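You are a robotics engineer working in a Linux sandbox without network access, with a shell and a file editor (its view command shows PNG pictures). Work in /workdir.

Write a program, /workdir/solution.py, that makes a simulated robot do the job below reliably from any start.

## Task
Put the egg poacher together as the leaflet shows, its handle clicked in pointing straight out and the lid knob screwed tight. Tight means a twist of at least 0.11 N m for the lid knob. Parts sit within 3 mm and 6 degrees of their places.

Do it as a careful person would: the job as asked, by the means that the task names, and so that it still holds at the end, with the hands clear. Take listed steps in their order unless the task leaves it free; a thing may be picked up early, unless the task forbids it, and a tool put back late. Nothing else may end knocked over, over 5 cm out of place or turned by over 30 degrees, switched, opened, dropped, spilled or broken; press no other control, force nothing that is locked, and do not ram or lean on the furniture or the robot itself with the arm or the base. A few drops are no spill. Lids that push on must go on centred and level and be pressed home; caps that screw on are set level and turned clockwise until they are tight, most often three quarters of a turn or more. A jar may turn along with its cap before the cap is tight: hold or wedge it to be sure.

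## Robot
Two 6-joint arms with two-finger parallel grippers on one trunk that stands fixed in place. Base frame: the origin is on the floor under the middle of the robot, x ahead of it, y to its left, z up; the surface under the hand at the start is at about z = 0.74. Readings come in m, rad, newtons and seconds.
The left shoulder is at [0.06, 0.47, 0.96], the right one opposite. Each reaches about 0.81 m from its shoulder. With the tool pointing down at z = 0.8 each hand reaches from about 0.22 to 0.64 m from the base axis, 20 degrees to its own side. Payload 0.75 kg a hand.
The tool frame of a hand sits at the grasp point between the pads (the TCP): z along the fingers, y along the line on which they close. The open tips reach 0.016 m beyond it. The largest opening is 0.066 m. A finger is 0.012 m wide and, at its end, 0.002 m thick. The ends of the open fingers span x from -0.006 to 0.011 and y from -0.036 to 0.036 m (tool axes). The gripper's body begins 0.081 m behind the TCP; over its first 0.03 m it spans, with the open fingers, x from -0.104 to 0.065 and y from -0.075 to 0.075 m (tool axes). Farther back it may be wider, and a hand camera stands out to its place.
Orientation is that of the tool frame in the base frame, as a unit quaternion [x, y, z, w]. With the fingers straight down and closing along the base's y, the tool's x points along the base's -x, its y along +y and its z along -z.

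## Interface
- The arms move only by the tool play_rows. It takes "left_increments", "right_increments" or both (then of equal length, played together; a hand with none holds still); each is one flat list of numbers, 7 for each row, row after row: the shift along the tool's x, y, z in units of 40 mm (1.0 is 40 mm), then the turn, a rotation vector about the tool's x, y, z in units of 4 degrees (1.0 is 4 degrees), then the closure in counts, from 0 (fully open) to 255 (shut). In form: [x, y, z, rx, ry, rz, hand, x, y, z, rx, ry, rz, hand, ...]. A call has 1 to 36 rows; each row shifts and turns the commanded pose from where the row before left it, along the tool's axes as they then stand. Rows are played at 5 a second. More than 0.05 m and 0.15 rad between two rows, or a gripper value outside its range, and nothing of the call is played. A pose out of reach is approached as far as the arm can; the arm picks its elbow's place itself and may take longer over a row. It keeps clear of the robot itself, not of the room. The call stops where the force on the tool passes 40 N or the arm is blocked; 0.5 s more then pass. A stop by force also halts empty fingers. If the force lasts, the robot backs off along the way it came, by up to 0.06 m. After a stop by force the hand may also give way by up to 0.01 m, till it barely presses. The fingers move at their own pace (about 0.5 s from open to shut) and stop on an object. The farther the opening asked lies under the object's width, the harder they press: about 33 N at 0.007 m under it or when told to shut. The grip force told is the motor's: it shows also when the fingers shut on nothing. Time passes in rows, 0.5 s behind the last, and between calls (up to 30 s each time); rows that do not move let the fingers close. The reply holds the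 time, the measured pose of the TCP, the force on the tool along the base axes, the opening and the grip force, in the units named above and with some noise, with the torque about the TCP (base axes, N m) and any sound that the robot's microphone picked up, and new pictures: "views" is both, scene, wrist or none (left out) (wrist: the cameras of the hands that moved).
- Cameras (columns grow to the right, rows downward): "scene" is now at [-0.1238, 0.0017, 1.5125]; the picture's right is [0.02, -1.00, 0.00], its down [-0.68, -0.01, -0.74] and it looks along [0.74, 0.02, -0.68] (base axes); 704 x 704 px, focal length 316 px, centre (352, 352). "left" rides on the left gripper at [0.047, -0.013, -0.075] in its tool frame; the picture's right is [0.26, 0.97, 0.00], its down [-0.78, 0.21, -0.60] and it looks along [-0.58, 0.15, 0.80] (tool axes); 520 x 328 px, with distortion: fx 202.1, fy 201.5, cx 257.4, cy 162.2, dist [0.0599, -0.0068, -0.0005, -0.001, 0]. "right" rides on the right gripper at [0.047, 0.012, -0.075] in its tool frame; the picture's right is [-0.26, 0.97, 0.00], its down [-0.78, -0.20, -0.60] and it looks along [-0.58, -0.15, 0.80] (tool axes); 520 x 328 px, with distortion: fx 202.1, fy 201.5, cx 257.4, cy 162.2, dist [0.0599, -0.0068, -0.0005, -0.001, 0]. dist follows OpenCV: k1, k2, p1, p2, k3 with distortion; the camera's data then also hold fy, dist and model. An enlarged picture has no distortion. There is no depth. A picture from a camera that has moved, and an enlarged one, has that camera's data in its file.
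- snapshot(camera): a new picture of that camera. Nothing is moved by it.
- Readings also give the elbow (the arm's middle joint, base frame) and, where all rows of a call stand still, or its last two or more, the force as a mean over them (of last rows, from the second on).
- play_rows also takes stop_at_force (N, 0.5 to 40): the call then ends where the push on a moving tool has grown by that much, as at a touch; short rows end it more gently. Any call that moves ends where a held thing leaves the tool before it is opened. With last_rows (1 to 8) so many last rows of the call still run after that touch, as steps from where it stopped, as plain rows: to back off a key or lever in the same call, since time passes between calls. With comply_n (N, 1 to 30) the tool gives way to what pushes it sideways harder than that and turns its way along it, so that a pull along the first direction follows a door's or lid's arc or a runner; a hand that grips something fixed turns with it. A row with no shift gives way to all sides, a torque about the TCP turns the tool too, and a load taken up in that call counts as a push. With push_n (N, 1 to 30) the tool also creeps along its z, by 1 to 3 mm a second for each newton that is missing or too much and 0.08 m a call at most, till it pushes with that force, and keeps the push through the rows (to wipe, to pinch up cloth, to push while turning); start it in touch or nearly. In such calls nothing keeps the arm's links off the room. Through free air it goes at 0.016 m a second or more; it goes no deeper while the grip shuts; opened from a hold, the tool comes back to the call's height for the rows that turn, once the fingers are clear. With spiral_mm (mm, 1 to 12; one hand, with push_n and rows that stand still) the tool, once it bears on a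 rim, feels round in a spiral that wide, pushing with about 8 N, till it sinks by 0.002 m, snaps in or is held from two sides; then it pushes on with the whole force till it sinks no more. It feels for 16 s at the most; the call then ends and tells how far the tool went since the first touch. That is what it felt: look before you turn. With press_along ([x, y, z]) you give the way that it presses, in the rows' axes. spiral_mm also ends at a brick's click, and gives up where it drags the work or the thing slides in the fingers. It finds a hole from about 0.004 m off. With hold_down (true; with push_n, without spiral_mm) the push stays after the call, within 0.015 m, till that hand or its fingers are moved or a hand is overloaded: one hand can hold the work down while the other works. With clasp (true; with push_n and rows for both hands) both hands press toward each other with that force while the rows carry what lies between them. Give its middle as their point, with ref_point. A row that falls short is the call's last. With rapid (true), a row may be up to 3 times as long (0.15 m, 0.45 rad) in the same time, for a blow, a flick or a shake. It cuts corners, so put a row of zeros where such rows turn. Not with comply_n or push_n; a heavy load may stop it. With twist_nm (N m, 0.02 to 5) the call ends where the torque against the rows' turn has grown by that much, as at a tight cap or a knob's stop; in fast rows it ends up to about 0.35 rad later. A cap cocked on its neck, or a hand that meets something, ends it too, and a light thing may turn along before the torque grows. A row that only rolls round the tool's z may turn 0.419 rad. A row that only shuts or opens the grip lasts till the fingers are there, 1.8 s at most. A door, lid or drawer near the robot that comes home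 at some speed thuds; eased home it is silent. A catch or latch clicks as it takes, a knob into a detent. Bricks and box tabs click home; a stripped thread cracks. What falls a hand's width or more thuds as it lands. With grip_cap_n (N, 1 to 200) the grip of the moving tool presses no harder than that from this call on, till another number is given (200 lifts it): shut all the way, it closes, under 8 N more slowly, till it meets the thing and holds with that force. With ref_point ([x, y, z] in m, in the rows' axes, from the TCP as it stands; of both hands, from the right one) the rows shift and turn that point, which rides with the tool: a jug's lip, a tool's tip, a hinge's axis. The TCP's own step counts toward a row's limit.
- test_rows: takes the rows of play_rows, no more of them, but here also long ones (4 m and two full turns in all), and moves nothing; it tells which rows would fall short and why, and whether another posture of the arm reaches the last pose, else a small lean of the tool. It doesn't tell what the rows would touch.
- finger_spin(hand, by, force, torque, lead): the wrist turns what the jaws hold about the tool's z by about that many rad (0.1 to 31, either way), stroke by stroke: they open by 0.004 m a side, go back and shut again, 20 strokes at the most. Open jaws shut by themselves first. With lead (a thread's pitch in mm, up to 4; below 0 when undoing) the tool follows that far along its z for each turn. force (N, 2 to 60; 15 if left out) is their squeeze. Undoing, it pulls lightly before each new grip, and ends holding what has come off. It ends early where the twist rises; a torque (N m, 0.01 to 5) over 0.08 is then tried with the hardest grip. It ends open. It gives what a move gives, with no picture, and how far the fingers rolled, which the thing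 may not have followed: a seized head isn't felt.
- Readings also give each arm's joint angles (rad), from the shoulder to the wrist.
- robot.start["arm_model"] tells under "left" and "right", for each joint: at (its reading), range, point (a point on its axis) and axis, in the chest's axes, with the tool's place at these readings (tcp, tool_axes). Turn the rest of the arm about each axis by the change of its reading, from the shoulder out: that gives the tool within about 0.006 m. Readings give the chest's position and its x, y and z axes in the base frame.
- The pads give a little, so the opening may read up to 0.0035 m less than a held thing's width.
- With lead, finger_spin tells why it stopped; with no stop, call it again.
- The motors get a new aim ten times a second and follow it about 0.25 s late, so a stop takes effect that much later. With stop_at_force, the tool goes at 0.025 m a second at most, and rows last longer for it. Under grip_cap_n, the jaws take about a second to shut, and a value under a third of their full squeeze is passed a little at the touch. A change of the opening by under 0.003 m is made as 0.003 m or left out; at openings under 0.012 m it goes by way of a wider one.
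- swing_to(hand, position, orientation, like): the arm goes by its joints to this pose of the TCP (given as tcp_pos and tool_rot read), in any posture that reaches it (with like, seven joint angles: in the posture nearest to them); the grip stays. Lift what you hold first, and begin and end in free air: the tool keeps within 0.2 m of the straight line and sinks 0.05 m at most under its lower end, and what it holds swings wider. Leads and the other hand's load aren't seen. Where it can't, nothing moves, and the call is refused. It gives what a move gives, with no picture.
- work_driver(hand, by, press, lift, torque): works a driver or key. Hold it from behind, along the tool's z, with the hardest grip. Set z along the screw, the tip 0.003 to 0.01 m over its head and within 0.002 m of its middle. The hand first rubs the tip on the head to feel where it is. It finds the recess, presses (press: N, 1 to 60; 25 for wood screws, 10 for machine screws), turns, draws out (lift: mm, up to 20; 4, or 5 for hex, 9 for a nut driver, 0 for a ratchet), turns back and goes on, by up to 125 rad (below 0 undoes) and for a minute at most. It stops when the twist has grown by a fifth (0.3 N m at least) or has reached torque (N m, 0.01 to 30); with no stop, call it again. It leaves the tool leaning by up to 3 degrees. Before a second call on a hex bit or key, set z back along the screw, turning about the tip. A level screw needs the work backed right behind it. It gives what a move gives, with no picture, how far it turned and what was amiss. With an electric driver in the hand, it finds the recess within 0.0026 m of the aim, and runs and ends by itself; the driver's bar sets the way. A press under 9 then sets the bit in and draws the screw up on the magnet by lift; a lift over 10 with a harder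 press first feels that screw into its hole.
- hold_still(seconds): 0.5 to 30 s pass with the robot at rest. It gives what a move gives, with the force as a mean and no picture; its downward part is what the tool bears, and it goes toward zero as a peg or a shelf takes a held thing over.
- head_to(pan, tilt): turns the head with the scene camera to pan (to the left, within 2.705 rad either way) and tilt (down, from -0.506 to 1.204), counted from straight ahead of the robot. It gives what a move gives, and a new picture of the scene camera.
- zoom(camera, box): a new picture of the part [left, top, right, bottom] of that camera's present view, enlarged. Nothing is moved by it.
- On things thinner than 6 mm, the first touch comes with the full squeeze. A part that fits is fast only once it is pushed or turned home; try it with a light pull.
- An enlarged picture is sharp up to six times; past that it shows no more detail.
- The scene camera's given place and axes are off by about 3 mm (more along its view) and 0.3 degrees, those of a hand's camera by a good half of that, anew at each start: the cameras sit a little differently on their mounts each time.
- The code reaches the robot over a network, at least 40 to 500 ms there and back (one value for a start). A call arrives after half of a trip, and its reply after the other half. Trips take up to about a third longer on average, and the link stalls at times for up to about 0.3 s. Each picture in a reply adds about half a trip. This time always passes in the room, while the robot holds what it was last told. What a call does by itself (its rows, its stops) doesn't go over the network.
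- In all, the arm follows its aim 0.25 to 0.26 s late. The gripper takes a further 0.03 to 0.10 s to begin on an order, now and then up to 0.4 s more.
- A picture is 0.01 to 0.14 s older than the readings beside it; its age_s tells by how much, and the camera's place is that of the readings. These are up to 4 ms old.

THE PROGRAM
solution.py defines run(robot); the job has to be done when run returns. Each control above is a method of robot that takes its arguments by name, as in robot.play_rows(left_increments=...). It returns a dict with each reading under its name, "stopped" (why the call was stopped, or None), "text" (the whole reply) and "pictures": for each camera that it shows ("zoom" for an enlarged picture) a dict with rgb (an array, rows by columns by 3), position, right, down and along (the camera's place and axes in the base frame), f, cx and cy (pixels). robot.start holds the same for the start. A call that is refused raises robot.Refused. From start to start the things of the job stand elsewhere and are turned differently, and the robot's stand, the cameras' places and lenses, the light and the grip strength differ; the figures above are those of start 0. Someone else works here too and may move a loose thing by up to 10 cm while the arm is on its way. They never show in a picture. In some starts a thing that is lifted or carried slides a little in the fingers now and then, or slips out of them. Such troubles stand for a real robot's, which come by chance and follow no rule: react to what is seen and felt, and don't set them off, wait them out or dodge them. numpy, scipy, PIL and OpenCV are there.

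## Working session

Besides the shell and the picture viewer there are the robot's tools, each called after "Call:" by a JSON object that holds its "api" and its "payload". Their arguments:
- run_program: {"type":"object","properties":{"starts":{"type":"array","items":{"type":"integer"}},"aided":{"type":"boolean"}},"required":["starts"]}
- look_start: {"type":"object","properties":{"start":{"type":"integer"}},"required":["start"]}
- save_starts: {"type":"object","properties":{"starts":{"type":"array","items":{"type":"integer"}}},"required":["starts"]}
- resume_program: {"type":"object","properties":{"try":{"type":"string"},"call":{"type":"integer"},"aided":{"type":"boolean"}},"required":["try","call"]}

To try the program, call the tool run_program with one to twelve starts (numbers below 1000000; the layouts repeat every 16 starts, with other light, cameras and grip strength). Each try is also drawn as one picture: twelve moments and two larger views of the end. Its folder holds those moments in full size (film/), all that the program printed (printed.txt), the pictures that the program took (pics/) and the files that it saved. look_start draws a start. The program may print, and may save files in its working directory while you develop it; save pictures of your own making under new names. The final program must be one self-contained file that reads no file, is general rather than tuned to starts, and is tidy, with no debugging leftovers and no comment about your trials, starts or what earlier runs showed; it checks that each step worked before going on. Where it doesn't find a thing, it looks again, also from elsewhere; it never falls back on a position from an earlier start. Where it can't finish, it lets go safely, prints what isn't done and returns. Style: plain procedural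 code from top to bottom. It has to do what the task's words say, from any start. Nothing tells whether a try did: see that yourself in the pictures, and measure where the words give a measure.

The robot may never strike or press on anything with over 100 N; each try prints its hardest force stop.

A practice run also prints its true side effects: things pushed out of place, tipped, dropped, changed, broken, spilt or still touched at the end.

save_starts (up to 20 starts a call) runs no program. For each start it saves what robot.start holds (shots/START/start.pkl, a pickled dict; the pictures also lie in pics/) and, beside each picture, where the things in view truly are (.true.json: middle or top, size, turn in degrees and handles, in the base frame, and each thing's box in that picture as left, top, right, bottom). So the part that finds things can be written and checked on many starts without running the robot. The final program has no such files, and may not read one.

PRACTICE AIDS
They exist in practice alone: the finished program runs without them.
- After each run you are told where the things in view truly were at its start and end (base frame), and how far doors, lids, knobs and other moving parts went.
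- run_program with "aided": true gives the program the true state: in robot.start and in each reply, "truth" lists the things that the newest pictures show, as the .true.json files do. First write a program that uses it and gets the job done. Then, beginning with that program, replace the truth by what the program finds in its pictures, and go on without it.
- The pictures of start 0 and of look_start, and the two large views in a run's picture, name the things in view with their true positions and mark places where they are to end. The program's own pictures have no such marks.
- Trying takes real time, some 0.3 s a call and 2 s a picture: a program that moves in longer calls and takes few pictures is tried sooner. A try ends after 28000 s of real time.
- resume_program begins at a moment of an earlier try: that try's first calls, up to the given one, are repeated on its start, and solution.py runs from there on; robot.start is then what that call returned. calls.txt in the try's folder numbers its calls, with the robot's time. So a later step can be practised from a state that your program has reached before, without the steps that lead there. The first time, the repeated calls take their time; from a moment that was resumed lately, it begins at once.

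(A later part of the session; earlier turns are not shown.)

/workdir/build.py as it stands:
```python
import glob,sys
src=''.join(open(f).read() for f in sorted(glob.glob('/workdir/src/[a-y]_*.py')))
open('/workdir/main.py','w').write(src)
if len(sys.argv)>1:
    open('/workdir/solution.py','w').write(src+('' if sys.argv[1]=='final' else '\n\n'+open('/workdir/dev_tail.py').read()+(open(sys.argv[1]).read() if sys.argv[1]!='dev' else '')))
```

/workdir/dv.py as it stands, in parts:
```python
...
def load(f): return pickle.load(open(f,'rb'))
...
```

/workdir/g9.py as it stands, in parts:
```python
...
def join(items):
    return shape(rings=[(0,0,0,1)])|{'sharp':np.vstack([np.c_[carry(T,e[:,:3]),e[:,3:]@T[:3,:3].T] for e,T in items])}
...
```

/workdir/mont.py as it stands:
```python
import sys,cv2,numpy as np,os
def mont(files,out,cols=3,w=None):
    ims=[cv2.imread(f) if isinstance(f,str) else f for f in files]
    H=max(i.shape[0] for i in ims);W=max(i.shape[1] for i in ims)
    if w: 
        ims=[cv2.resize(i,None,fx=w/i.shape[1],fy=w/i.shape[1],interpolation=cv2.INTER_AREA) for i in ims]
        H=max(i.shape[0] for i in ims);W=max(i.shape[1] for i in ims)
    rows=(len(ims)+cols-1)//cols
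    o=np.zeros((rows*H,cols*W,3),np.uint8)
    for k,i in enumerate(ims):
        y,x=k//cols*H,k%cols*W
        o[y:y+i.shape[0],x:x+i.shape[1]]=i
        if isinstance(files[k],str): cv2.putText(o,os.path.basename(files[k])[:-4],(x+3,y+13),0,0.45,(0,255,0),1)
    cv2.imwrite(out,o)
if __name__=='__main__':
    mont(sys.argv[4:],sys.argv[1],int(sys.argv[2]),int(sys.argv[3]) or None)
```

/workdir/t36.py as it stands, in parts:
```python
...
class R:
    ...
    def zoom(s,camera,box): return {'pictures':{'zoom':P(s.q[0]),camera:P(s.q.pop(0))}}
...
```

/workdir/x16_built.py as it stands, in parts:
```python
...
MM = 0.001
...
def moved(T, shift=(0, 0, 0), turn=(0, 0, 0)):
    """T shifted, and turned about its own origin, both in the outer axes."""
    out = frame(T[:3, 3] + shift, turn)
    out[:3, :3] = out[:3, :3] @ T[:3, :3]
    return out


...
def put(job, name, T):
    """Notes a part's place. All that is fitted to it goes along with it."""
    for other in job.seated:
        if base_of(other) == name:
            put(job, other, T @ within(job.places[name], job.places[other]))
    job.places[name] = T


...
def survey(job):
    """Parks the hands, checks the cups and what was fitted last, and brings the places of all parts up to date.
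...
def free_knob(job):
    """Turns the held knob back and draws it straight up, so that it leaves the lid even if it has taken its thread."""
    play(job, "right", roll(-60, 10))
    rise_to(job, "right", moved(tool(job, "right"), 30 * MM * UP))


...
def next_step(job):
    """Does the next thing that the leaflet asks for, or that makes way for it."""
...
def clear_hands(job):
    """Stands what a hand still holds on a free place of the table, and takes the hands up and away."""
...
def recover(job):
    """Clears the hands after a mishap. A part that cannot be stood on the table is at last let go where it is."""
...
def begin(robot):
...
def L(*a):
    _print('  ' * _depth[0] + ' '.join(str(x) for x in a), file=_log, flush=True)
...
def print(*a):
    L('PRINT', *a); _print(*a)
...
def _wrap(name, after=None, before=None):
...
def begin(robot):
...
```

View /workdir/runs/053_start103/film.png

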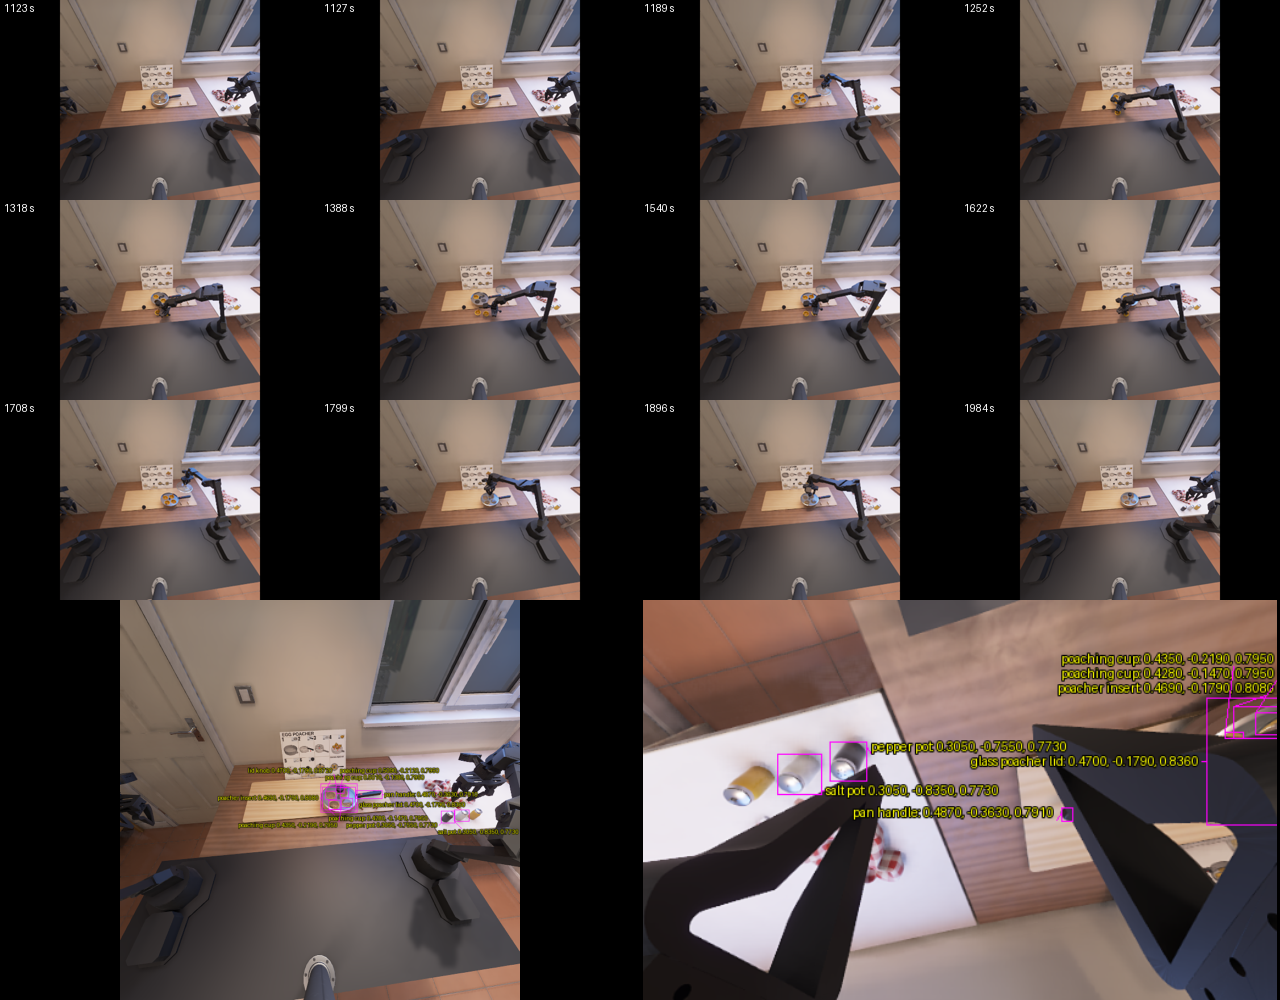

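```bash
cd /workdir && sed -n 676,830p runs/053_start103/log.txt | cut -c1-190 | grep -v "single\|sits_" | head -120; grep -n "def _wrap" -A22 dev_tail.py; tail -25 dev_tail.py
```

```text
> survey
  STATE 410 real 873s
  #411 t1743 play r n18 d[-320.  -348.8  114.6] g0 -> [ 217.  -579.4 1042.3] yaw -0.0 ax [ 0.7 -1.9] F[ 0.   0.2 -2.7] M[-0.11 -0.15  0.02] op 66.0   
  > track_pan 
    pan [ 470.6 -179.   752.3] yaw -84.1 ax [0. 0.] 0.65 
  > check_seat  lid
  > check_seat  cup 3
  > check_seat  cup 4
  > check_seat  cup 1
  > check_seat  cup 2
TRUTH step measured -0.43 insert[0.466, -0.181, 0.808]y96.0t0 cup[0.498, -0.14, 0.795]y48.0t0 cup[0.425, -0.149, 0.795]y141.0t0 cup[0.506, -0.214, 0.795]y-38.0t0 cup[0.432, -0.221, 0.795]y-1
> put_on knob
  > fetch knob
    #415 t1752 play r n21 d[ 77.  405.1 -93.8] g0 -> [ 427.4 -215.6  974.3] yaw 36.3 ax [0.6 3.8] F[-6.2 -4.  -3.1] M[ 0.15 -0.11 -0.04] op 66.0   
    > sight right lid
      d/081_see_lid score 0.67 [ 474.2 -184.5  800.5] yaw 6.0 ax [0. 0.] moved [ 3.  -6.6 -2.8] [ 0.   0.  -0.3] lean [-2.9  0.5]
    #417 t1754 play r n5 d[ -0.8   5.9 -29.9] g0 -> [ 428.7 -207.8  947.8] yaw 36.7 ax [1.5 1.7] F[0.6 1.  3.1] M[-0.14  0.14  0.  ] op 66.0   
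    > sight right lid
      d/082_see_lid score 0.68 [ 473.8 -183.7  799.9] yaw 6.2 ax [0. 0.] moved [-0.3  0.8 -0.5] [0.  0.  0.2] lean [-3.3  0.4]
    > take_hold right knob  
      #419 t1759 play r n19 d[-85.2 283.7 -93.7] g0 -> [360.1  77.5 811.3] yaw 44.4 ax [-42.7 -27.4] F[-1.3 -1.7  2.7] M[-0.03 -0.07 -0.18] op 66.0   
      > sight right knob
        d/083_see_knob score 0.66 [431.8 125.6 768.9] yaw 57.5 ax [-43.5 -29.7] moved [10.   0.1  4.5] [ 0.6 -0.  -0.4] lean [-3.3  0.4]
      #421 t1762 play r n6 d[37.5 27.6  6.8] g0 -> [395.9 104.2 813.9] yaw 43.7 ax [-42.6 -27.3] F[-2.6 -7.8  3. ] M[-0.11 -0.11 -0.13] op 66.0   
      > sight right knob
        d/084_see_knob score 0.62 [429.1 123.6 765.7] yaw 56.2 ax [-45.8 -29.9] moved [-2.7 -2.  -3.3] [ 1.8 -2.1 -1.1] lean [-3.3  0.4]
      #423 t1764 play r n4 d[0. 0. 0.] g35 -> [396.3 105.8 814.6] yaw 44.0 ax [-42.4 -28. ] F[-1.6 -1.5  1.6] M[-0.11 -0.02 -0.2 ] op 57.0   
      > lower right [410.5 110.7 778.4] yaw 28.5 ax [45.8 29.9] 
        #424 t1765 play r n4 d[ 12.8   8.4 -10.5] g35 -> [407.1 113.6 802.6] yaw 42.9 ax [-44.2 -28. ] F[-2.3 -7.8  3.9] M[0.06 0.15 0.15] op 57.0   
        #425 t1766 play r n2 d[ 2.9  0.1 -7.2] g35 -> [411.6 113.1 795.4] yaw 42.9 ax [-44.7 -28. ] F[-3.4 -6.8  3.1] M[-0.01  0.02 -0.15] op 57.0   
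        #426 t1767 play r n2 d[-1.1 -0.2 -5.1] g35 -> [412.3 114.3 793.7] yaw 42.1 ax [-45.  -28.5] F[-0.9 -1.8  2.2] M[-0.04 -0.01 -0.16] op 57.0   
        #427 t1768 play r n2 d[-1.7 -1.6 -4.6] g35 -> [411.1 114.2 790.5] yaw 42.4 ax [-45.  -28.6] F[0.4 0.7 1.4] M[0.03 0.14 0.13] op 57.0   
        #428 t1770 play r n2 d[-0.5 -1.6 -3.6] g35 -> [410.8 112.6 786.2] yaw 42.6 ax [-45.  -28.3] F[ 0.4 -2.   1.6] M[0.04 0.09 0.2 ] op 57.0   
        #429 t1771 play r n2 d[-0.3 -0.8 -2.5] g35 -> [410.9 112.3 784.4] yaw 42.6 ax [-45.  -28.3] F[1.  1.  2.9] M[0.07 0.16 0.07] op 57.0   
        #430 t1772 play r n2 d[-0.3 -0.8 -2.5] g35 -> [410.6 112.1 782.3] yaw 42.6 ax [-45.  -28.3] F[0.7 0.8 1.8] M[0.03 0.14 0.08] op 57.0   
        #431 t1773 play r n2 d[-0.1 -1.  -2.5] g35 -> [410.5 111.2 781.2] yaw 42.4 ax [-45.  -28.1] F[0.4 1.3 1.2] M[-0.05 -0.05 -0.09] op 57.0   
        #432 t1774 play r n2 d[-0.  -0.5 -2.5] g35 -> [409.9 110.6 777.3] yaw 42.4 ax [-44.9 -28.2] F[-1.3  0.6  1.4] M[-0.04 -0.04 -0.18] op 57.0   
        short [-0.6 -0.1 -1.1]
      #433 t1776 play r n4 d[0. 0. 0.] g255 -> [410.  111.1 777.4] yaw 42.6 ax [-45.  -28.4] F[0.8 3.  3.1] M[-0.04 -0.03 -0.19] op 40.3   
    #434 t1777 play r n5 d[ 2.2  4.8 34.8] g255 -> [408.6 108.7 788.7] yaw 43.2 ax [-44.2 -27.2] F[ 2.1  6.9 -6.3] M[-0.04 -0.05 -0.01] op 40.3   
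    #435 t1779 play r n6 d[-0.6 -2.4 48.7] g255 -> [408.3 108.7 840.2] yaw 42.7 ax [-44.8 -28.7] F[ 4.   8.9 -4.8] M[0.03 0.04 0.02] op 40.3   
    > sight_load right
      d/085_load_knob score 0.66 grasp changed [ 0.5 -0.3 -1.3] [-0.  -1.5  0.1]
  #437 t1785 play r n19 d[ 148.1 -241.6  117.3] g255 -> [ 475.1 -185.1  963.3] yaw 36.1 ax [3.3 1.7] F[-9.  -5.8 -2.1] M[ 0.06 -0.17 -0.02] op 40.3   
  > spot_pan 0.0060
    d/086_spot_pan score 0.31 0.61 [ 0.1 -0.1 -0. ]
  > sight_load right
    d/087_load_knob score 0.57 grasp changed [ 0.1 -0.1 -0.2] [-0.1 -0.  -0.1]
  > lower right [ 473.9 -183.1  895.3] yaw 45.1 ax [-1.2 -1. ] 
    #440 t1788 play r n3 d[  0.2   2.7 -12. ] g255 -> [ 474.7 -183.7  953.8] yaw 36.0 ax [3.8 2.7] F[-6.  -3.8 -0.6] M[-0.05  0.19 -0.03] op 40.3   
    #441 t1789 play r n3 d[  0.5   1.4 -12. ] g255 -> [ 475.8 -179.6  946.7] yaw 36.4 ax [3.4 2.6] F[2.2 0.4 2.7] M[-0.04  0.19  0.02] op 40.3   
    #442 t1791 play r n3 d[ -0.8  -2.5 -12. ] g255 -> [ 474.7 -181.4  933.6] yaw 36.4 ax [3.6 3.1] F[2.  2.4 2.9] M[-0.05  0.18 -0.01] op 40.3   
    #443 t1792 play r n3 d[ -0.   -1.  -11.5] g255 -> [ 474.7 -181.7  923. ] yaw 36.4 ax [3.5 3.1] F[2.2 1.4 3.1] M[-0.07  0.21 -0.02] op 40.3   
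    #444 t1793 play r n3 d[-0.3 -0.9 -8.3] g255 -> [ 474.1 -183.   914. ] yaw 36.1 ax [3.7 3.5] F[0.9 1.4 2.2] M[-0.05  0.2   0.02] op 40.3   
    #445 t1794 play r n2 d[ 0.2  0.2 -5.6] g255 -> [ 474.4 -182.9  909.7] yaw 36.1 ax [3.5 3.3] F[1.3 0.6 2.5] M[-0.15  0.17 -0.01] op 40.3   
    #446 t1795 play r n2 d[-0.2  0.  -4.3] g255 -> [ 474.1 -183.   905.1] yaw 36.1 ax [3.4 3.3] F[1.9 1.  2.2] M[-0.13  0.14 -0.03] op 40.3   
    #447 t1796 play r n2 d[-0.   0.  -2.9] g255 -> [ 474.6 -182.4  901.2] yaw 36.1 ax [3.6 3.3] F[1.6 0.6 2.4] M[-0.14  0.14  0.02] op 40.3   
    #448 t1798 play r n2 d[-0.4 -0.4 -2.5] g255 -> [ 474.  -183.1  898.1] yaw 36.1 ax [3.6 3.3] F[2.  1.3 2.6] M[-0.13  0.16  0.  ] op 40.3   
    #449 t1799 play r n2 d[-0.1  0.  -2.5] g255 -> [ 474.3 -182.9  896.3] yaw 36.1 ax [3.6 3.3] F[0.5 1.4 2.3] M[-0.1   0.17  0.02] op 40.3   
    short [0.4 0.2 1. ]
  > sink right 0.0230
    #450 t1800 play r n2 d[ 0.   0.  -2.5] g255 -> [ 474.9 -182.4  893.6] yaw 36.1 ax [3.5 3.3] F[0.9 1.  2.2] M[-0.11  0.15  0.  ] op 40.3   
    #451 t1801 play r n2 d[ 0.   0.  -2.5] g255 -> [ 475.  -182.5  892.3] yaw 36.1 ax [3.4 3.3] F[2.  1.6 8. ] M[-0.15  0.24 -0.03] op 40.3   
  > is_in [ 473.8 -183.7  856.2] yaw 51.2 ax [0. 0.]
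    > sight_load right
      d/088_load_knob score 0.55 grasp changed [0.1 0.1 0. ] [-0.   0.2 -0.1]
    off seat False [ 1.1  0.5 12.  -0.1 -0.1  0. ]
  > is_astray [ 473.8 -183.7  856.2] yaw 51.2 ax [0. 0.]
    > miss [ 473.8 -183.7  856.2] yaw 51.2 ax [0. 0.]
      > spot_pan 0.0200
        d/089_spot_pan score 0.31 0.62 [ 0.1 -0.1 -0. ]
      miss [ 6.4 -0.4  0. ] knob[0.473, -0.18, 0.883]y-129.0t1 pan[0.468, -0.194, 0.781]y-85.0t0
    astray False
  #454 t1804 play r n6 d[0. 0. 0.] g255 -> [ 475.2 -182.5  892.3] yaw 36.1 ax [3.3 3.2] F[3.9 2.7 8.4] M[-0.06  0.11 -0.01] op 40.3 {'push_n': 7, 'press_along': [-0.08143613921121104, 0.0112
  > is_in [ 473.8 -183.7  856.2] yaw 51.2 ax [0. 0.]
    > sight_load right
      d/090_load_knob score 0.54 grasp changed [ 0.1  0.  -0. ] [-0.   0.2 -0. ]
    off seat False [ 1.3  0.5 12.  -0.3  0.   0. ]
  > is_astray [ 473.8 -183.7  856.2] yaw 51.2 ax [0. 0.]
    > miss [ 473.8 -183.7  856.2] yaw 51.2 ax [0. 0.]
      > spot_pan 0.0200
        d/091_spot_pan score 0.32 0.62 [ 0.1 -0.1 -0. ]
      miss [ 6.5 -0.5  0. ] knob[0.474, -0.18, 0.883]y-129.0t1 pan[0.468, -0.194, 0.781]y-85.0t0
    astray False
  #457 t1819 play r n6 d[0. 0. 0.] g255 -> [ 470.1 -181.2  886.7] yaw 35.3 ax [3.5 3.8] F[2.5 2.2 4.7] M[ 0.12 -0.11  0.02] op 40.3 {'push_n': 7, 'press_along': [-0.07954250064985677, 0.0118
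  > is_in [ 473.8 -183.7  856.2] yaw 51.2 ax [0. 0.]
    off seat True [-4.   1.6  6.4 -0.8  0.2 -0.8]
  > is_astray [ 473.8 -183.7  856.2] yaw 51.2 ax [0. 0.]
    > miss [ 473.8 -183.7  856.2] yaw 51.2 ax [0. 0.]
      > spot_pan 0.0200
        d/092_spot_pan score 0.31 0.63 [0.  0.5 0. ]
      miss [1.  0.3 0. ] knob[0.468, -0.179, 0.877]y-129.0t5 pan[0.468, -0.193, 0.781]y-85.0t0
    astray False
> tighten_knob
  #459 t1826 play r n18 d[0. 0. 0.] g255 -> [ 470.8 -180.7  884.5] yaw -83.9 ax [3.2 3.3] F[-1.4 -3.2 10. ] M[0.12 0.4  0.02] op 40.3 {'push_n': 4, 'press_along': [-0.08757766583543167, 0.01
  #460 t1827 play r n2 d[0.  0.  7.7] g255 -> [ 470.3 -181.2  884.7] yaw -84.2 ax [3.4 3.4] F[-2.6 -2.1 -0.6] M[ 0.18 -0.48  0.03] op 40.3   
  #461 t1829 play r n4 d[0. 0. 0.] g39 -> [ 470.1 -181.4  884.7] yaw -84.2 ax [3.4 3.4] F[-0.2  0.1  1. ] M[-0.11  0.11  0.02] op 56.1   
  #462 t1832 play r n12 d[0. 0. 0.] g39 -> [ 469.9 -182.4  885.2] yaw 155.2 ax [3.5 3.8] F[-3.3 -2.8 -0.6] M[-0.04  0.01 -0.03] op 56.1   
  #463 t1834 play r n4 d[0. 0. 0.] g255 -> [ 469.9 -182.   885.2] yaw 155.4 ax [3.5 3.7] F[-0.9 -0.6  0.3] M[-0.25  0.21 -0.03] op 40.5   
  #464 t1847 play r n36 d[0. 0. 0.] g255 -> [ 470.6 -180.9  882.9] yaw -83.8 ax [2.8 3.2] F[-6.7 -4.   3.7] M[ 0.18 -0.07  0.03] op 40.0 {'push_n': 4, 'press_along': [0.028710354249048435, -
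  #465 t1848 play r n2 d[0.1 0.1 9.3] g255 -> [ 469.7 -181.8  884.4] yaw -83.9 ax [3.3 3.5] F[-4.7 -3.5 -0.2] M[ 0.24 -0.35  0.02] op 40.0   
  #466 t1851 play r n4 d[0. 0. 0.] g39 -> [ 469.7 -181.8  884.1] yaw -83.9 ax [3.3 3.5] F[0.5 1.  0.1] M[-0.08  0.1  -0.01] op 56.1   
  #467 t1854 play r n12 d[0. 0. 0.] g39 -> [ 470.7 -181.8  885.4] yaw 155.4 ax [3.2 3.5] F[3.1 2.6 0.9] M[-0.08  0.18 -0.02] op 56.1   
  #468 t1856 play r n4 d[0. 0. 0.] g255 -> [ 470.2 -182.2  885.4] yaw 155.6 ax [3.4 3.6] F[0.4 1.  2.1] M[-0.12  0.15  0.03] op 40.3   
  #469 t1867 play r n36 d[0. 0. 0.] g255 -> [ 471.2 -180.5  883.4] yaw -83.8 ax [3. 3.] F[0.5 0.6 5.9] M[0.15 0.13 0.02] op 40.0 {'push_n': 4, 'press_along': [0.027349303578868285, -0.081508
  #470 t1868 play r n2 d[0.  0.1 8.8] g255 -> [ 470.3 -181.6  884. ] yaw -83.8 ax [3.3 3.3] F[-4.7 -1.9 -4.8] M[ 0.31 -0.46  0.07] op 40.0   
  #471 t1871 play r n4 d[0. 0. 0.] g39 -> [ 470.2 -181.6  883.8] yaw -83.8 ax [3.3 3.3] F[3.7 2.3 2. ] M[-0.13  0.11  0.04] op 56.1   
  #472 t1874 play r n12 d[0. 0. 0.] g39 -> [ 470.2 -182.3  886.9] yaw 155.2 ax [3.5 3.7] F[-0.3 -0.5  0.5] M[ 0.    0.13 -0.06] op 56.1   
  #473 t1876 play r n4 d[0. 0. 0.] g255 -> [ 470.3 -182.1  886.9] yaw 155.5 ax [3.3 3.6] F[1.3 2.1 2.3] M[-0.32  0.24  0.  ] op 40.5   
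  #474 t1889 play r n36 d[0. 0. 0.] g255 -> [ 471.1 -180.3  884.2] yaw -84.2 ax [3. 3.] F[-2.7 -2.4  3.4] M[0.19 0.33 0.01] op 40.5 {'push_n': 4, 'press_along': [0.025320965046581184, -0.081
  #475 t1890 play r n2 d[0. 0. 8.] g255 -> [ 470.3 -181.5  884.8] yaw -84.4 ax [3.3 3.3] F[-2.8 -1.4 -5. ] M[ 0.3  -0.36  0.04] op 40.5   
  #476 t1893 play r n4 d[0. 0. 0.] g39 -> [ 470.3 -181.5  884.5] yaw -84.4 ax [3.3 3.3] F[4.1 2.5 1.2] M[-0.15  0.15  0.01] op 56.4   
  #477 t1896 play r n12 d[0. 0. 0.] g39 -> [ 471.4 -182.2  889.1] yaw 155.0 ax [3.4 3.5] F[-0.1 -0.3  0.7] M[-0.01 -0.07 -0.05] op 56.4   
  #478 t1898 play r n4 d[0. 0. 0.] g255 -> [ 471.4 -182.2  889. ] yaw 155.3 ax [3.3 3.5] F[3.6 3.  3.5] M[-0.05  0.11 -0.01] op 40.7   
  #479 t1910 play r n36 d[0. 0. 0.] g255 -> [ 471.3 -180.3  886.6] yaw -84.2 ax [2.9 2.9] F[-0.6  0.   5.6] M[0.17 0.03 0.03] op 40.7 {'push_n': 4, 'press_along': [0.02753181516409504, -0.07
  #480 t1912 play r n2 d[0.  0.  5.6] g255 -> [ 471.1 -181.2  886.7] yaw -84.4 ax [3.2 3.3] F[-4.2 -2.9  0. ] M[ 0.33 -0.6   0.03] op 40.7   
  #481 t1914 play r n4 d[0. 0. 0.] g39 -> [ 471.1 -181.1  886.6] yaw -84.4 ax [3.  3.1] F[4.5 2.6 1.6] M[-0.18  0.12  0.01] op 55.7   
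  #482 t1917 play r n12 d[0. 0. 0.] g39 -> [ 471.6 -183.2  887.4] yaw 154.9 ax [3.4 3.5] F[1.6 0.6 1. ] M[-0.11  0.13 -0.01] op 55.7   
  #483 t1918 play r n4 d[0. 0. 0.] g255 -> [ 471.1 -182.5  887.2] yaw 155.4 ax [3.3 3.5] F[1.8 2.  4. ] M[-0.37  0.26 -0.01] op 40.3   
  #484 t1930 play r n36 d[0. 0. 0.] g255 -> [ 471.9 -180.8  885.1] yaw -84.5 ax [2.9 3. ] F[-1.1 -1.6  8.8] M[0.1  0.35 0.01] op 40.0 {'push_n': 4, 'press_along': [0.027615594288429295, -0.0
40:def _wrap(name, after=None, before=None):
41-    f = globals()[name]
42-    @functools.wraps(f)
43-    def g(job, *a, **k):
44-        L('>', name, *[x if isinstance(x, str) else _show(x) if getattr(x, 'shape', 0) == (4, 4) else f'{x:.4f}' if isinstance(x, float) else '' for x in a]); _depth[0] += 1
45-        st = before(job, *a) if before else None; r = None
46-        try:
47-            r = f(job, *a, **k); return r
48-        finally:
49-            if after: after(job, st, r, *a)
50-            _depth[0] -= 1
51-    globals()[name] = g
52-def _keep(name, key):
53-    f = globals()[name]
54-    def g(*a, **k):
55-        _last[key] = f(*a, **k); return _last[key]
56-    globals()[name] = g
57-_keep('hand_picture', 'pic'); _keep('close_up', 'zoom'); _keep('refine', 'fit')
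58-def _dump(job, st, name, T, tag, pic, covers=()):
59-    _pn[0] += 1; f = f"d/{_pn[0]:03d}_{tag}_{name.replace(' ', '')}"
60-    sc = refine(pic, PARTS[name], T, T, loose(.01, .01, .01), covers, (2,)).score
61-    cv2.imwrite(f + '.jpg', _over(pic, [(PARTS[name], T)], covers, f'{f[2:]} {sc:.2f}'))
62-    pickle.dump({'pic': _slim(pic), 'job': st, 'T': T, 'now': {k: v for k, v in job.now.items() if k != 'pictures'}, 'truth': _last.get('truth')}, open(f + '.pkl', 'wb'))
_wrap('track_pan', lambda job, st, r, *a: L('pan', _show(job.places['pan']), f"{_last['locate'].score:.2f}", _truth('pan')))
_begin = begin
def begin(robot):
    if robot.start['time'] > 1:
        import glob
        def near(f):
            now = pickle.load(open(f, 'rb'))['now']; return abs(now['time'] - robot.start['time']) + 1000 * np.abs(np.subtract(now['right_tcp_pos'], robot.start['right_tcp_pos'])).sum()
        f = min(sorted(glob.glob('/workdir/runs/*/d/state_*.pkl'))[-700:], key=near); _n[0] = int(f.split('_')[-1][:-4]); L('RESUME', f, near(f))
        job = SimpleNamespace(**pickle.load(open(f, 'rb'))); job.robot = robot
        for k, v in dict(squarings=0, snapped=False, turned=0., touched=set(), misses=dict.fromkeys(PARTS, 0), doubted=set(), tight=False, tries=dict.fromkeys(PARTS, 0), shifts=dict.fromkeys(PARTS, 0)).items(): job.__dict__.setdefault(k, v)
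        job.seated = list(job.seated); job.__dict__.setdefault('descent', {}); job.__dict__.setdefault('lens', dict.fromkeys(SHOULDER, dict(f=202., cx=257.4, cy=162.2)))
        if 'left_tcp_pos' in robot.start: job.now = robot.start
        return job
    return _begin(robot)
_run = run
def run(robot):
    try: _run(_Robot(robot))
    except Exception: L(traceback.format_exc()); print(traceback.format_exc()[-200:])
    L('END', f'real {time.time() - _t0:.0f}s')
_skew_of = skew_of
def skew_of(pan, handle):
    s = _skew_of(pan, handle); _pn[0] += 1; f = f"d/{_pn[0]:03d}_skew"; pic = _last['zoom']
    cv2.imwrite(f + '.jpg', _over(pic, [(PAN, pan), (HANDLE, handle)], (), f'{f[2:]} {s:.1f}'))
    L(f, f"skew {s:.1f} score {_last['locate'].score:.2f}", _show(pan), _show(handle), _truth('handle'))
    return s
```

```bash
cd /workdir && cat > x17.py <<'E'
_wrap('is_astray', lambda job, st, r, seat: L('astray', r) if job.held['right'] == 'knob' else None)
_las = look_at_seat
def look_at_seat(job, name, T):
    _las(job, name, T)
    put(job, 'pan', moved(job.places['pan'], _last['bias']))
def _all(job, tag):
    job.robot.zoom(camera='scene', box=[100., 100., 600., 600.])
    L('TRUTH', tag, ' '.join(f"{t['name'].split()[-1]}{t['centre']}y{t['yaw']}t{t['tilt']}" for t in _last.get('truth', []) if 'pot' not in t['name']))
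_tk = tighten_knob
def tighten_knob(job):
    _all(job, 'knob on')
    if _last['final']: return _tk(job)
    free_knob(job); job.seated.remove('knob'); job.held['right'] = 'knob'; job.tries['knob'] = 0
    clear_hands(job)
def _run(robot):
    job = begin(robot)
    B = [(13, 0), (-11, 0), (0, 18), (0, -10), (-7, 14)]
    for k, b in enumerate(B):
        _last['bias'] = np.r_[b, 0] * MM; _last['final'] = k == len(B) - 1
        L('BIAS', b)
        try:
            survey(job); _all(job, 'step')
            next_step(job)
        except Mishap as m:
            print(m); recover(job)
    survey(job); _all(job, 'end')
    print(job.seated, job.doubted, job.tight)
E
python3 build.py x17.py; sed -n '410,412p' runs/053_start103/calls.txt | cut -c1-200; wc -l runs/053_start103/calls.txt; head -3 runs/053_start103/calls.txt | cut -c1-160; grep -n " 173[0-9]\.\| 174[0-9]\." runs/053_start103/calls.txt | cut -c1-140
```

```text
410 637.4 s play_rows
411 644.5 s play_rows
412 644.7 s zoom
1215 runs/053_start103/calls.txt
1 1.3 s head_to
2 4.7 s play_rows
3 9.2 s play_rows
1111:1111 1730.7 s play_rows
1112:1112 1731.8 s play_rows
1113:1113 1732.9 s play_rows
1114:1114 1733.1 s zoom
1115:1115 1734.3 s play_rows
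1116:1116 1736.4 s play_rows
1117:1117 1739.0 s play_rows
1118:1118 1743.3 s play_rows
1119:1119 1743.5 s zoom
1120:1120 1744.1 s zoom
1121:1121 1746.8 s zoom
```

Call:
{"api": "resume_program", "payload": {"try": "053_start103", "call": 1117, "aided": true}}

```text
start 103: the program ran to its end; ended at 2170 s after 301 calls; force stops 1, the hardest at 44 N; side effects: none; picture: runs/054_start103/film.png
truly, at the start (base frame, m): poacher insert middle [0.586, 0.298, 0.766], turned 97.0 degrees; poaching cup middle [0.396, 0.339, 0.774], turned -175.0 degrees; poaching cup middle [0.432, 0.217, 0.774], turned -180.0 degrees; poaching cup middle [0.343, 0.161, 0.762], turned 88.0 degrees; poaching cup middle [0.418, -0.003, 0.774], turned 94.0 degrees; glass poacher lid middle [0.591, -0.427, 0.785], turned -107.0 degrees; lid knob middle [0.362, -0.153, 0.754], turned 22.0 degrees; pan handle middle [0.425, -0.338, 0.775], turned -90.0 degrees; beech pastry board middle [0.55, -0.07, 0.756], turned -90.0 degrees; poacher pan middle [0.59, -0.038, 0.781], turned -90.0 degrees
truly, at the end (base frame, m): poacher insert middle [0.457, -0.174, 0.808], turned 93.0 degrees; poaching cup middle [0.491, -0.135, 0.795], turned 45.0 degrees; poaching cup middle [0.422, -0.212, 0.795], turned -147.0 degrees; poaching cup middle [0.495, -0.209, 0.795], turned -29.0 degrees; poaching cup middle [0.443, -0.216, 0.821], turned -128.0 degrees; glass poacher lid middle [0.565, -0.157, 0.822], turned -113.0 degrees; lid knob middle [0.411, 0.114, 0.769], turned -105.0 degrees; pan handle middle [0.457, -0.359, 0.791], turned -90.0 degrees; pepper pot middle [0.305, -0.755, 0.773], turned -90.0 degrees; salt pot middle [0.305, -0.835, 0.773], turned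 -90.0 degrees
the lid is not to be seen
the lid is not to be seen
the lid is not to be seen
the lid is not to be seen
the lid is not to be seen
olution.py", line 1652, in g
    r = f(job, *a, **k); return r
  File "solution.py", line 664, in survey
    raise Mishap(f"the {name} is not to be seen")
<run_path>.Mishap: the lid is not to be seen
```

```bash
cd /workdir; cp final_v4.py solution.py; sed -n 1,75p runs/054_start103/log.txt | cut -c1-230
```

```text
RESUME /workdir/runs/053_start103/d/state_410.pkl 34.1999999999999
BIAS (13, 0)
> survey
  STATE 410 real 792s
  #411 t1741 play r n18 d[-320.3 -349.9  100.9] g0 -> [ 217.4 -578.9 1043.2] yaw 0.1 ax [ 1.1 -1.9] F[-0.2  0.  -3.3] M[-0.1  -0.21  0.04] op 65.5   stops so far: 1, the hardest at 44 N
  > track_pan 
    > single_out  pan
      single pan 0.70 [-0.7 -0.9  0.  -0. ]
    pan [ 459.  -172.8  752.3] yaw -89.2 ax [0. 0.] 0.71 
  > single_out  insert
    single insert 0.41 [0. 0. 0. 0.]
  > check_seat  lid
    d/001_sits_lid score 0.34 False [-0.6  0.5 -0.   0.7  1.1 -0. ]
  > check_seat  cup 3
    d/002_sits_cup3 score 0.70 False [  3.6   0.5   0.    0.1  -0.3 -11.7]
  > check_seat  cup 4
    d/003_sits_cup4 score 0.35 False [-2.3 -1.5  0.   0.7  2.2 -0.2]
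  > check_seat  cup 1
    d/004_sits_cup1 score 0.56 False [ 3.9  3.   0.  -0.1  0.1 14.3]
  > check_seat  cup 2
    d/005_sits_cup2 score 0.80 True [ 1.   3.3  0.2 -0.  -0.5 -1. ]
  > examine  lid  
    d/006_exam_lid score 0.33 [ 596.1 -164.9  751.3] yaw 1.0 ax [2.6 5.3] 0.33
  > examine  lid  
    d/007_exam_lid score 0.36 [ 616.4 -168.8  750.7] yaw -0.9 ax [5.4 7.5] 0.37
  > examine  lid  
    d/008_exam_lid score 0.20 [ 449.1 -383.3  757.4] yaw 1.9 ax [9.  3.1] 0.21
  > examine  lid  
    d/009_exam_lid score 0.45 [ 427.9 -162.4  810.4] yaw -1.1 ax [ 1.6 -0.5] 0.45
  > find_from_elsewhere lid
    #418 t1754 play r n15 d[ 80.6 426.7 -47. ] g0 -> [ 300.  -156.9 1027.7] yaw -0.2 ax [9.2 3.8] F[-4.7 -5.5 -3.9] M[ 0.11 -0.17 -0.01] op 65.5   stops so far: 1, the hardest at 44 N
    > examine  lid  right
      d/010_exam_lid score 0.30 [ 787.6 -163.4  748.9] yaw 0.3 ax [ 5.8 -4.8] 0.30
    > examine  lid  right
      d/011_exam_lid score 0.29 [ 788.9 -197.   737. ] yaw 0.9 ax [ 8.2 -4.1] 0.29
    > examine  lid  right
      d/012_exam_lid score 0.28 [ 778.4 -392.5  748.4] yaw -0.8 ax [8.6 6. ] 0.28
    > examine  lid  right
      d/013_exam_lid score 0.51 [ 443.  -177.3  800.1] yaw 0.3 ax [0.2 0.8] 0.51
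    #424 t1763 play r n14 d[198.8 -47.6   7.4] g0 -> [ 501.3 -196.7 1030.1] yaw -1.7 ax [ 4.9 -1.8] F[-11.3  -6.8  -5.8] M[ 0.08 -0.19 -0.03] op 65.5   stops so far: 1, the hardest at 44 N
    > examine  lid  right
      d/014_exam_lid score 0.44 [ 558.6 -160.7  810.9] yaw 2.9 ax [4.2 0. ] 0.44
    > examine  lid  right
      d/015_exam_lid score 0.25 [ 798.8 -202.7  744.8] yaw -1.5 ax [4.  2.2] 0.25
    > examine  lid  right
      d/016_exam_lid score 0.27 [ 808.4 -391.4  738.6] yaw -0.4 ax [-3.8 -0.3] 0.26
    > examine  lid  right
      d/017_exam_lid score 0.49 [ 455.7 -179.6  795.6] yaw 0.2 ax [ 5.5 -3.3] 0.52
    #430 t1772 play r n16 d[   3.9 -303.2    1.5] g0 -> [ 500.8 -500.3 1021.8] yaw -0.1 ax [11.9  0.2] F[-4.7 -0.3 -3. ] M[ 0.08 -0.18  0.01] op 65.5   stops so far: 1, the hardest at 44 N
    > examine  lid  right
      d/018_exam_lid score 0.22 [ 798.4 -569.8  749. ] yaw -1.7 ax [ 6.9 -6.9] 0.22
    > examine  lid  right
      d/019_exam_lid score 0.22 [ 718.1 -575.1  743.5] yaw 2.1 ax [-4.  -9.9] 0.22
    > examine  lid  right
      d/020_exam_lid score 0.52 [ 613.8 -168.8  777.4] yaw -0.3 ax [-7.2 12.9] 0.50
    > examine  lid  right
      d/021_exam_lid score 0.36 [ 456.9 -166.2  819. ] yaw -1.8 ax [  5.1 -11.7] 0.40
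    #436 t1780 play r n10 d[-200.9   -1.3    6.4] g0 -> [ 304.4 -499.8 1032.8] yaw 0.3 ax [11.4  1.7] F[ 5.2 -0.3  2.8] M[ 0.05 -0.07 -0.04] op 65.5   stops so far: 1, the hardest at 44 N
    > examine  lid  right
      d/022_exam_lid score 0.25 [ 795.4 -580.3  739.7] yaw -0.5 ax [ 4.6 -7.7] 0.25
    > examine  lid  right
      d/023_exam_lid score 0.25 [ 823.5 -576.8  739.6] yaw -2.0 ax [ 7.1 -1.4] 0.25
    > examine  lid  right
      d/024_exam_lid score 0.56 [ 454.2 -217.9  814. ] yaw 1.0 ax [-5.8  3.9] 0.56
    > examine  lid  right
      d/025_exam_lid score 0.59 [ 441.2 -198.4  814.3] yaw 0.2 ax [6.3 0.3] 0.59
    #442 t1787 play r n6 d[-85.6 -80.2   7.8] g0 -> [ 218.  -579.5 1050. ] yaw 0.1 ax [2.4 0.5] F[ 5.  -1.4  3.2] M[ 0.06  0.22 -0.05] op 65.5   stops so far: 1, the hardest at 44 N
    #443 t1790 play l n14 d[  77.7 -398.4  -36.9] g0 -> [ 300.9  154.  1024.6] yaw -0.1 ax [ 9.8 -1.2] F[-4.8  5.4 -2.6] M[-0.04 -0.12  0.01] op 66.0   stops so far: 1, the hardest at 44 N
    > examine  lid  left
      d/026_exam_lid score 0.39 [824.7  34.1 763.1] yaw 0.6 ax [-13.4  -8.2] 0.39
    > examine  lid  left
      d/027_exam_lid score 0.31 [782.4  41.3 743.8] yaw -0.0 ax [6.8 7.1] 0.31
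    > examine  lid  left
      d/028_exam_lid score 0.30 [814.  228.5 740. ] yaw 0.5 ax [-0.5 -7.6] 0.30
    > examine  lid  left
```

View /workdir/runs/054_start103/film.png

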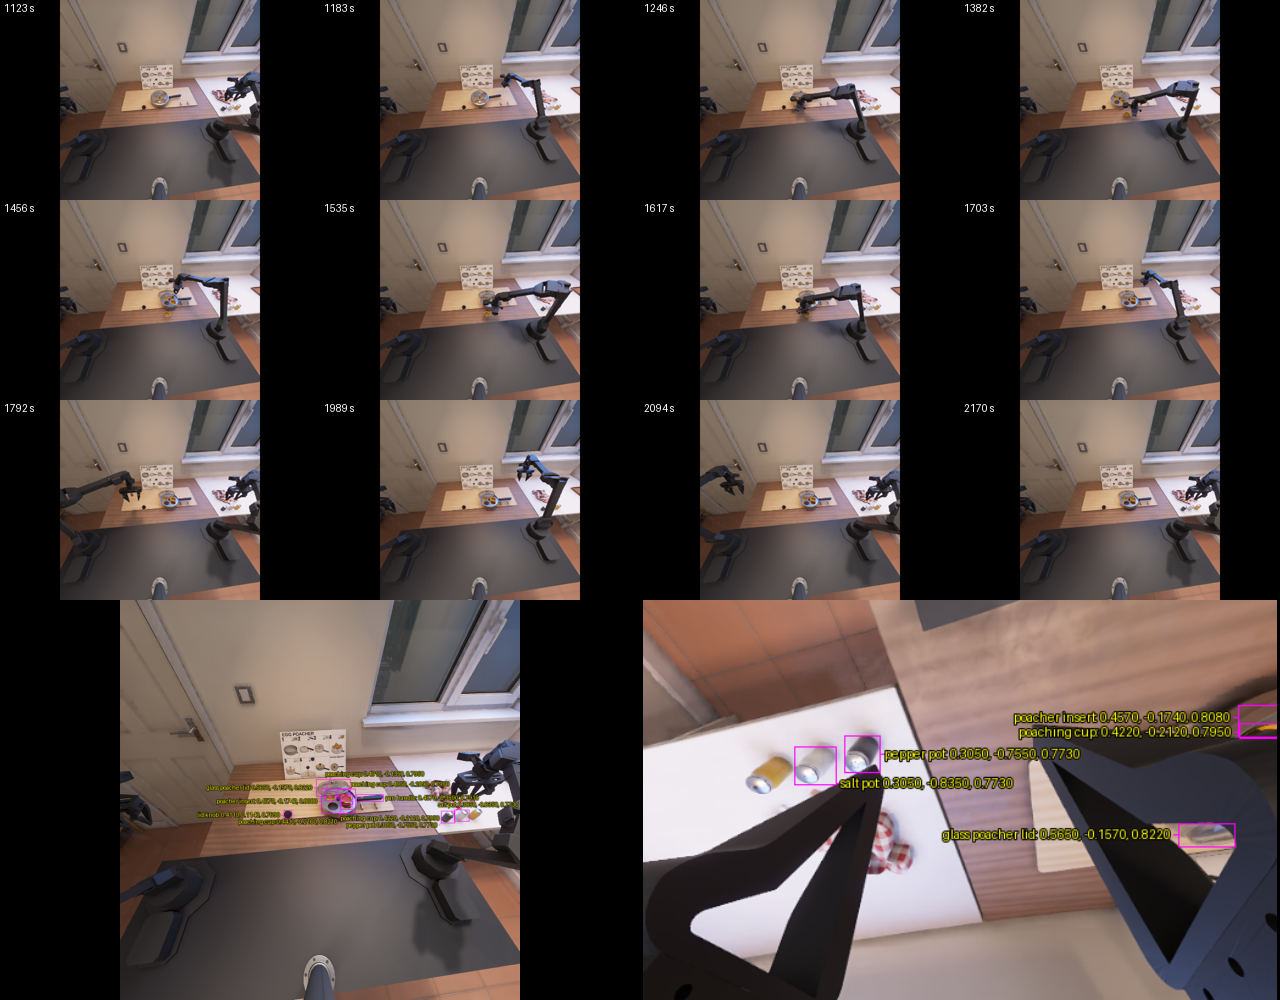

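```bash
cd /workdir && ls runs/*/d/state_*.pkl | wc -l; ls runs/*/d/state_*.pkl | sort | grep -n "027_start43/d/state_576"; grep -n "STATE 576" -A14 runs/027_start43/log.txt | cut -c1-150; python3 - <<'E'
import pickle
d=pickle.load(open('runs/054_start103/d/007_exam_lid.pkl','rb'))
for t in d['truth'] or []: print(t)
E
python3 mont.py m.png 3 520 runs/054_start103/d/00[679]_exam_lid.jpg runs/054_start103/d/0{14,20}_exam_lid.jpg runs/054_start103/d/001*.jpg
```

```text
1047
871:runs/027_start43/d/state_576.pkl
917:  STATE 576 real 897s
918-  #577 t799 play r n20 d[-259.8 -439.6  111.7] g0 -> [ 220.5 -580.2 1045.2] yaw 0.5 ax [-5.  -5.1] F[-1.2  3.1 -4. ] M[-0.18 -0.17 -0.02] op 65.9 
919-  > track_pan 
920-    > single_out  pan
921-      single pan 0.65 [-0.9  1.  -0.  -0.2]
922-    pan [ 487.3 -155.8  751.8] yaw -89.9 ax [0. 0.] 0.65 
923-  > check_seat  lid
924-    d/112_sits_lid score 0.70 True [ 0.2 -1.5 -0.  -0.2 -0.1  0.1]
925-> put_on knob
926-  > fetch knob
927-    #580 t805 play r n22 d[102.5 431.2 -91.7] g0 -> [ 440.5 -190.4  970.8] yaw 29.6 ax [ 1.9 -3.1] F[-7.2 -4.7 -2.2] M[ 0.07 -0.19 -0.02] op 65.9 
928-    > sight right lid
929-      > single_out  lid
930-        single lid 0.76 [ 0.  0.  0. -0.]
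931-      d/113_see_lid score 0.76 [ 492.3 -150.2  805.3] yaw 13.7 ax [0. 0.] moved [4.8 7.1 2.6] [ 0.   0.  -1.5] lean [-0.6 -4.8]
{'name': 'poacher insert', 'centre': [0.457, -0.174, 0.808], 'size': [0.194, 0.194, 0.029], 'yaw': 93.0, 'tilt': 0, 'foot_top_z': [0.794, 0.823]}
{'name': 'poaching cup', 'centre': [0.491, -0.135, 0.795], 'size': [0.063, 0.063, 0.044], 'yaw': 45.0, 'tilt': 0, 'foot_top_z': [0.773, 0.817]}
{'name': 'poaching cup', 'centre': [0.422, -0.212, 0.795], 'size': [0.063, 0.063, 0.044], 'yaw': -147.0, 'tilt': 0, 'foot_top_z': [0.773, 0.817]}
{'name': 'poaching cup', 'centre': [0.495, -0.209, 0.795], 'size': [0.063, 0.063, 0.044], 'yaw': -29.0, 'tilt': 0, 'foot_top_z': [0.773, 0.817]}
{'name': 'poaching cup', 'centre': [0.443, -0.216, 0.821], 'size': [0.063, 0.063, 0.044], 'yaw': -128.0, 'tilt': 0, 'foot_top_z': [0.799, 0.843]}
{'name': 'glass poacher lid', 'centre': [0.565, -0.157, 0.822], 'size': [0.205, 0.205, 0.066], 'yaw': -113.0, 'tilt': 25, 'foot_top_z': [0.732, 0.913]}
{'name': 'lid knob', 'centre': [0.411, 0.114, 0.769], 'size': [0.042, 0.042, 0.028], 'yaw': -105.0, 'tilt': 59, 'foot_top_z': [0.739, 0.8]}
{'name': 'pan handle', 'centre': [0.457, -0.359, 0.791], 'size': [0.157, 0.028, 0.032], 'yaw': -90.0, 'tilt': 0, 'foot_top_z': [0.775, 0.807]}
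{'name': 'pepper pot', 'centre': [0.305, -0.755, 0.773], 'size': [0.038, 0.038, 0.066], 'yaw': -90.0, 'tilt': 0, 'foot_top_z': [0.74, 0.806]}
{'name': 'salt pot', 'centre': [0.305, -0.835, 0.773], 'size': [0.038, 0.038, 0.066], 'yaw': -90.0, 'tilt': 0, 'foot_top_z': [0.74, 0.806]}
```

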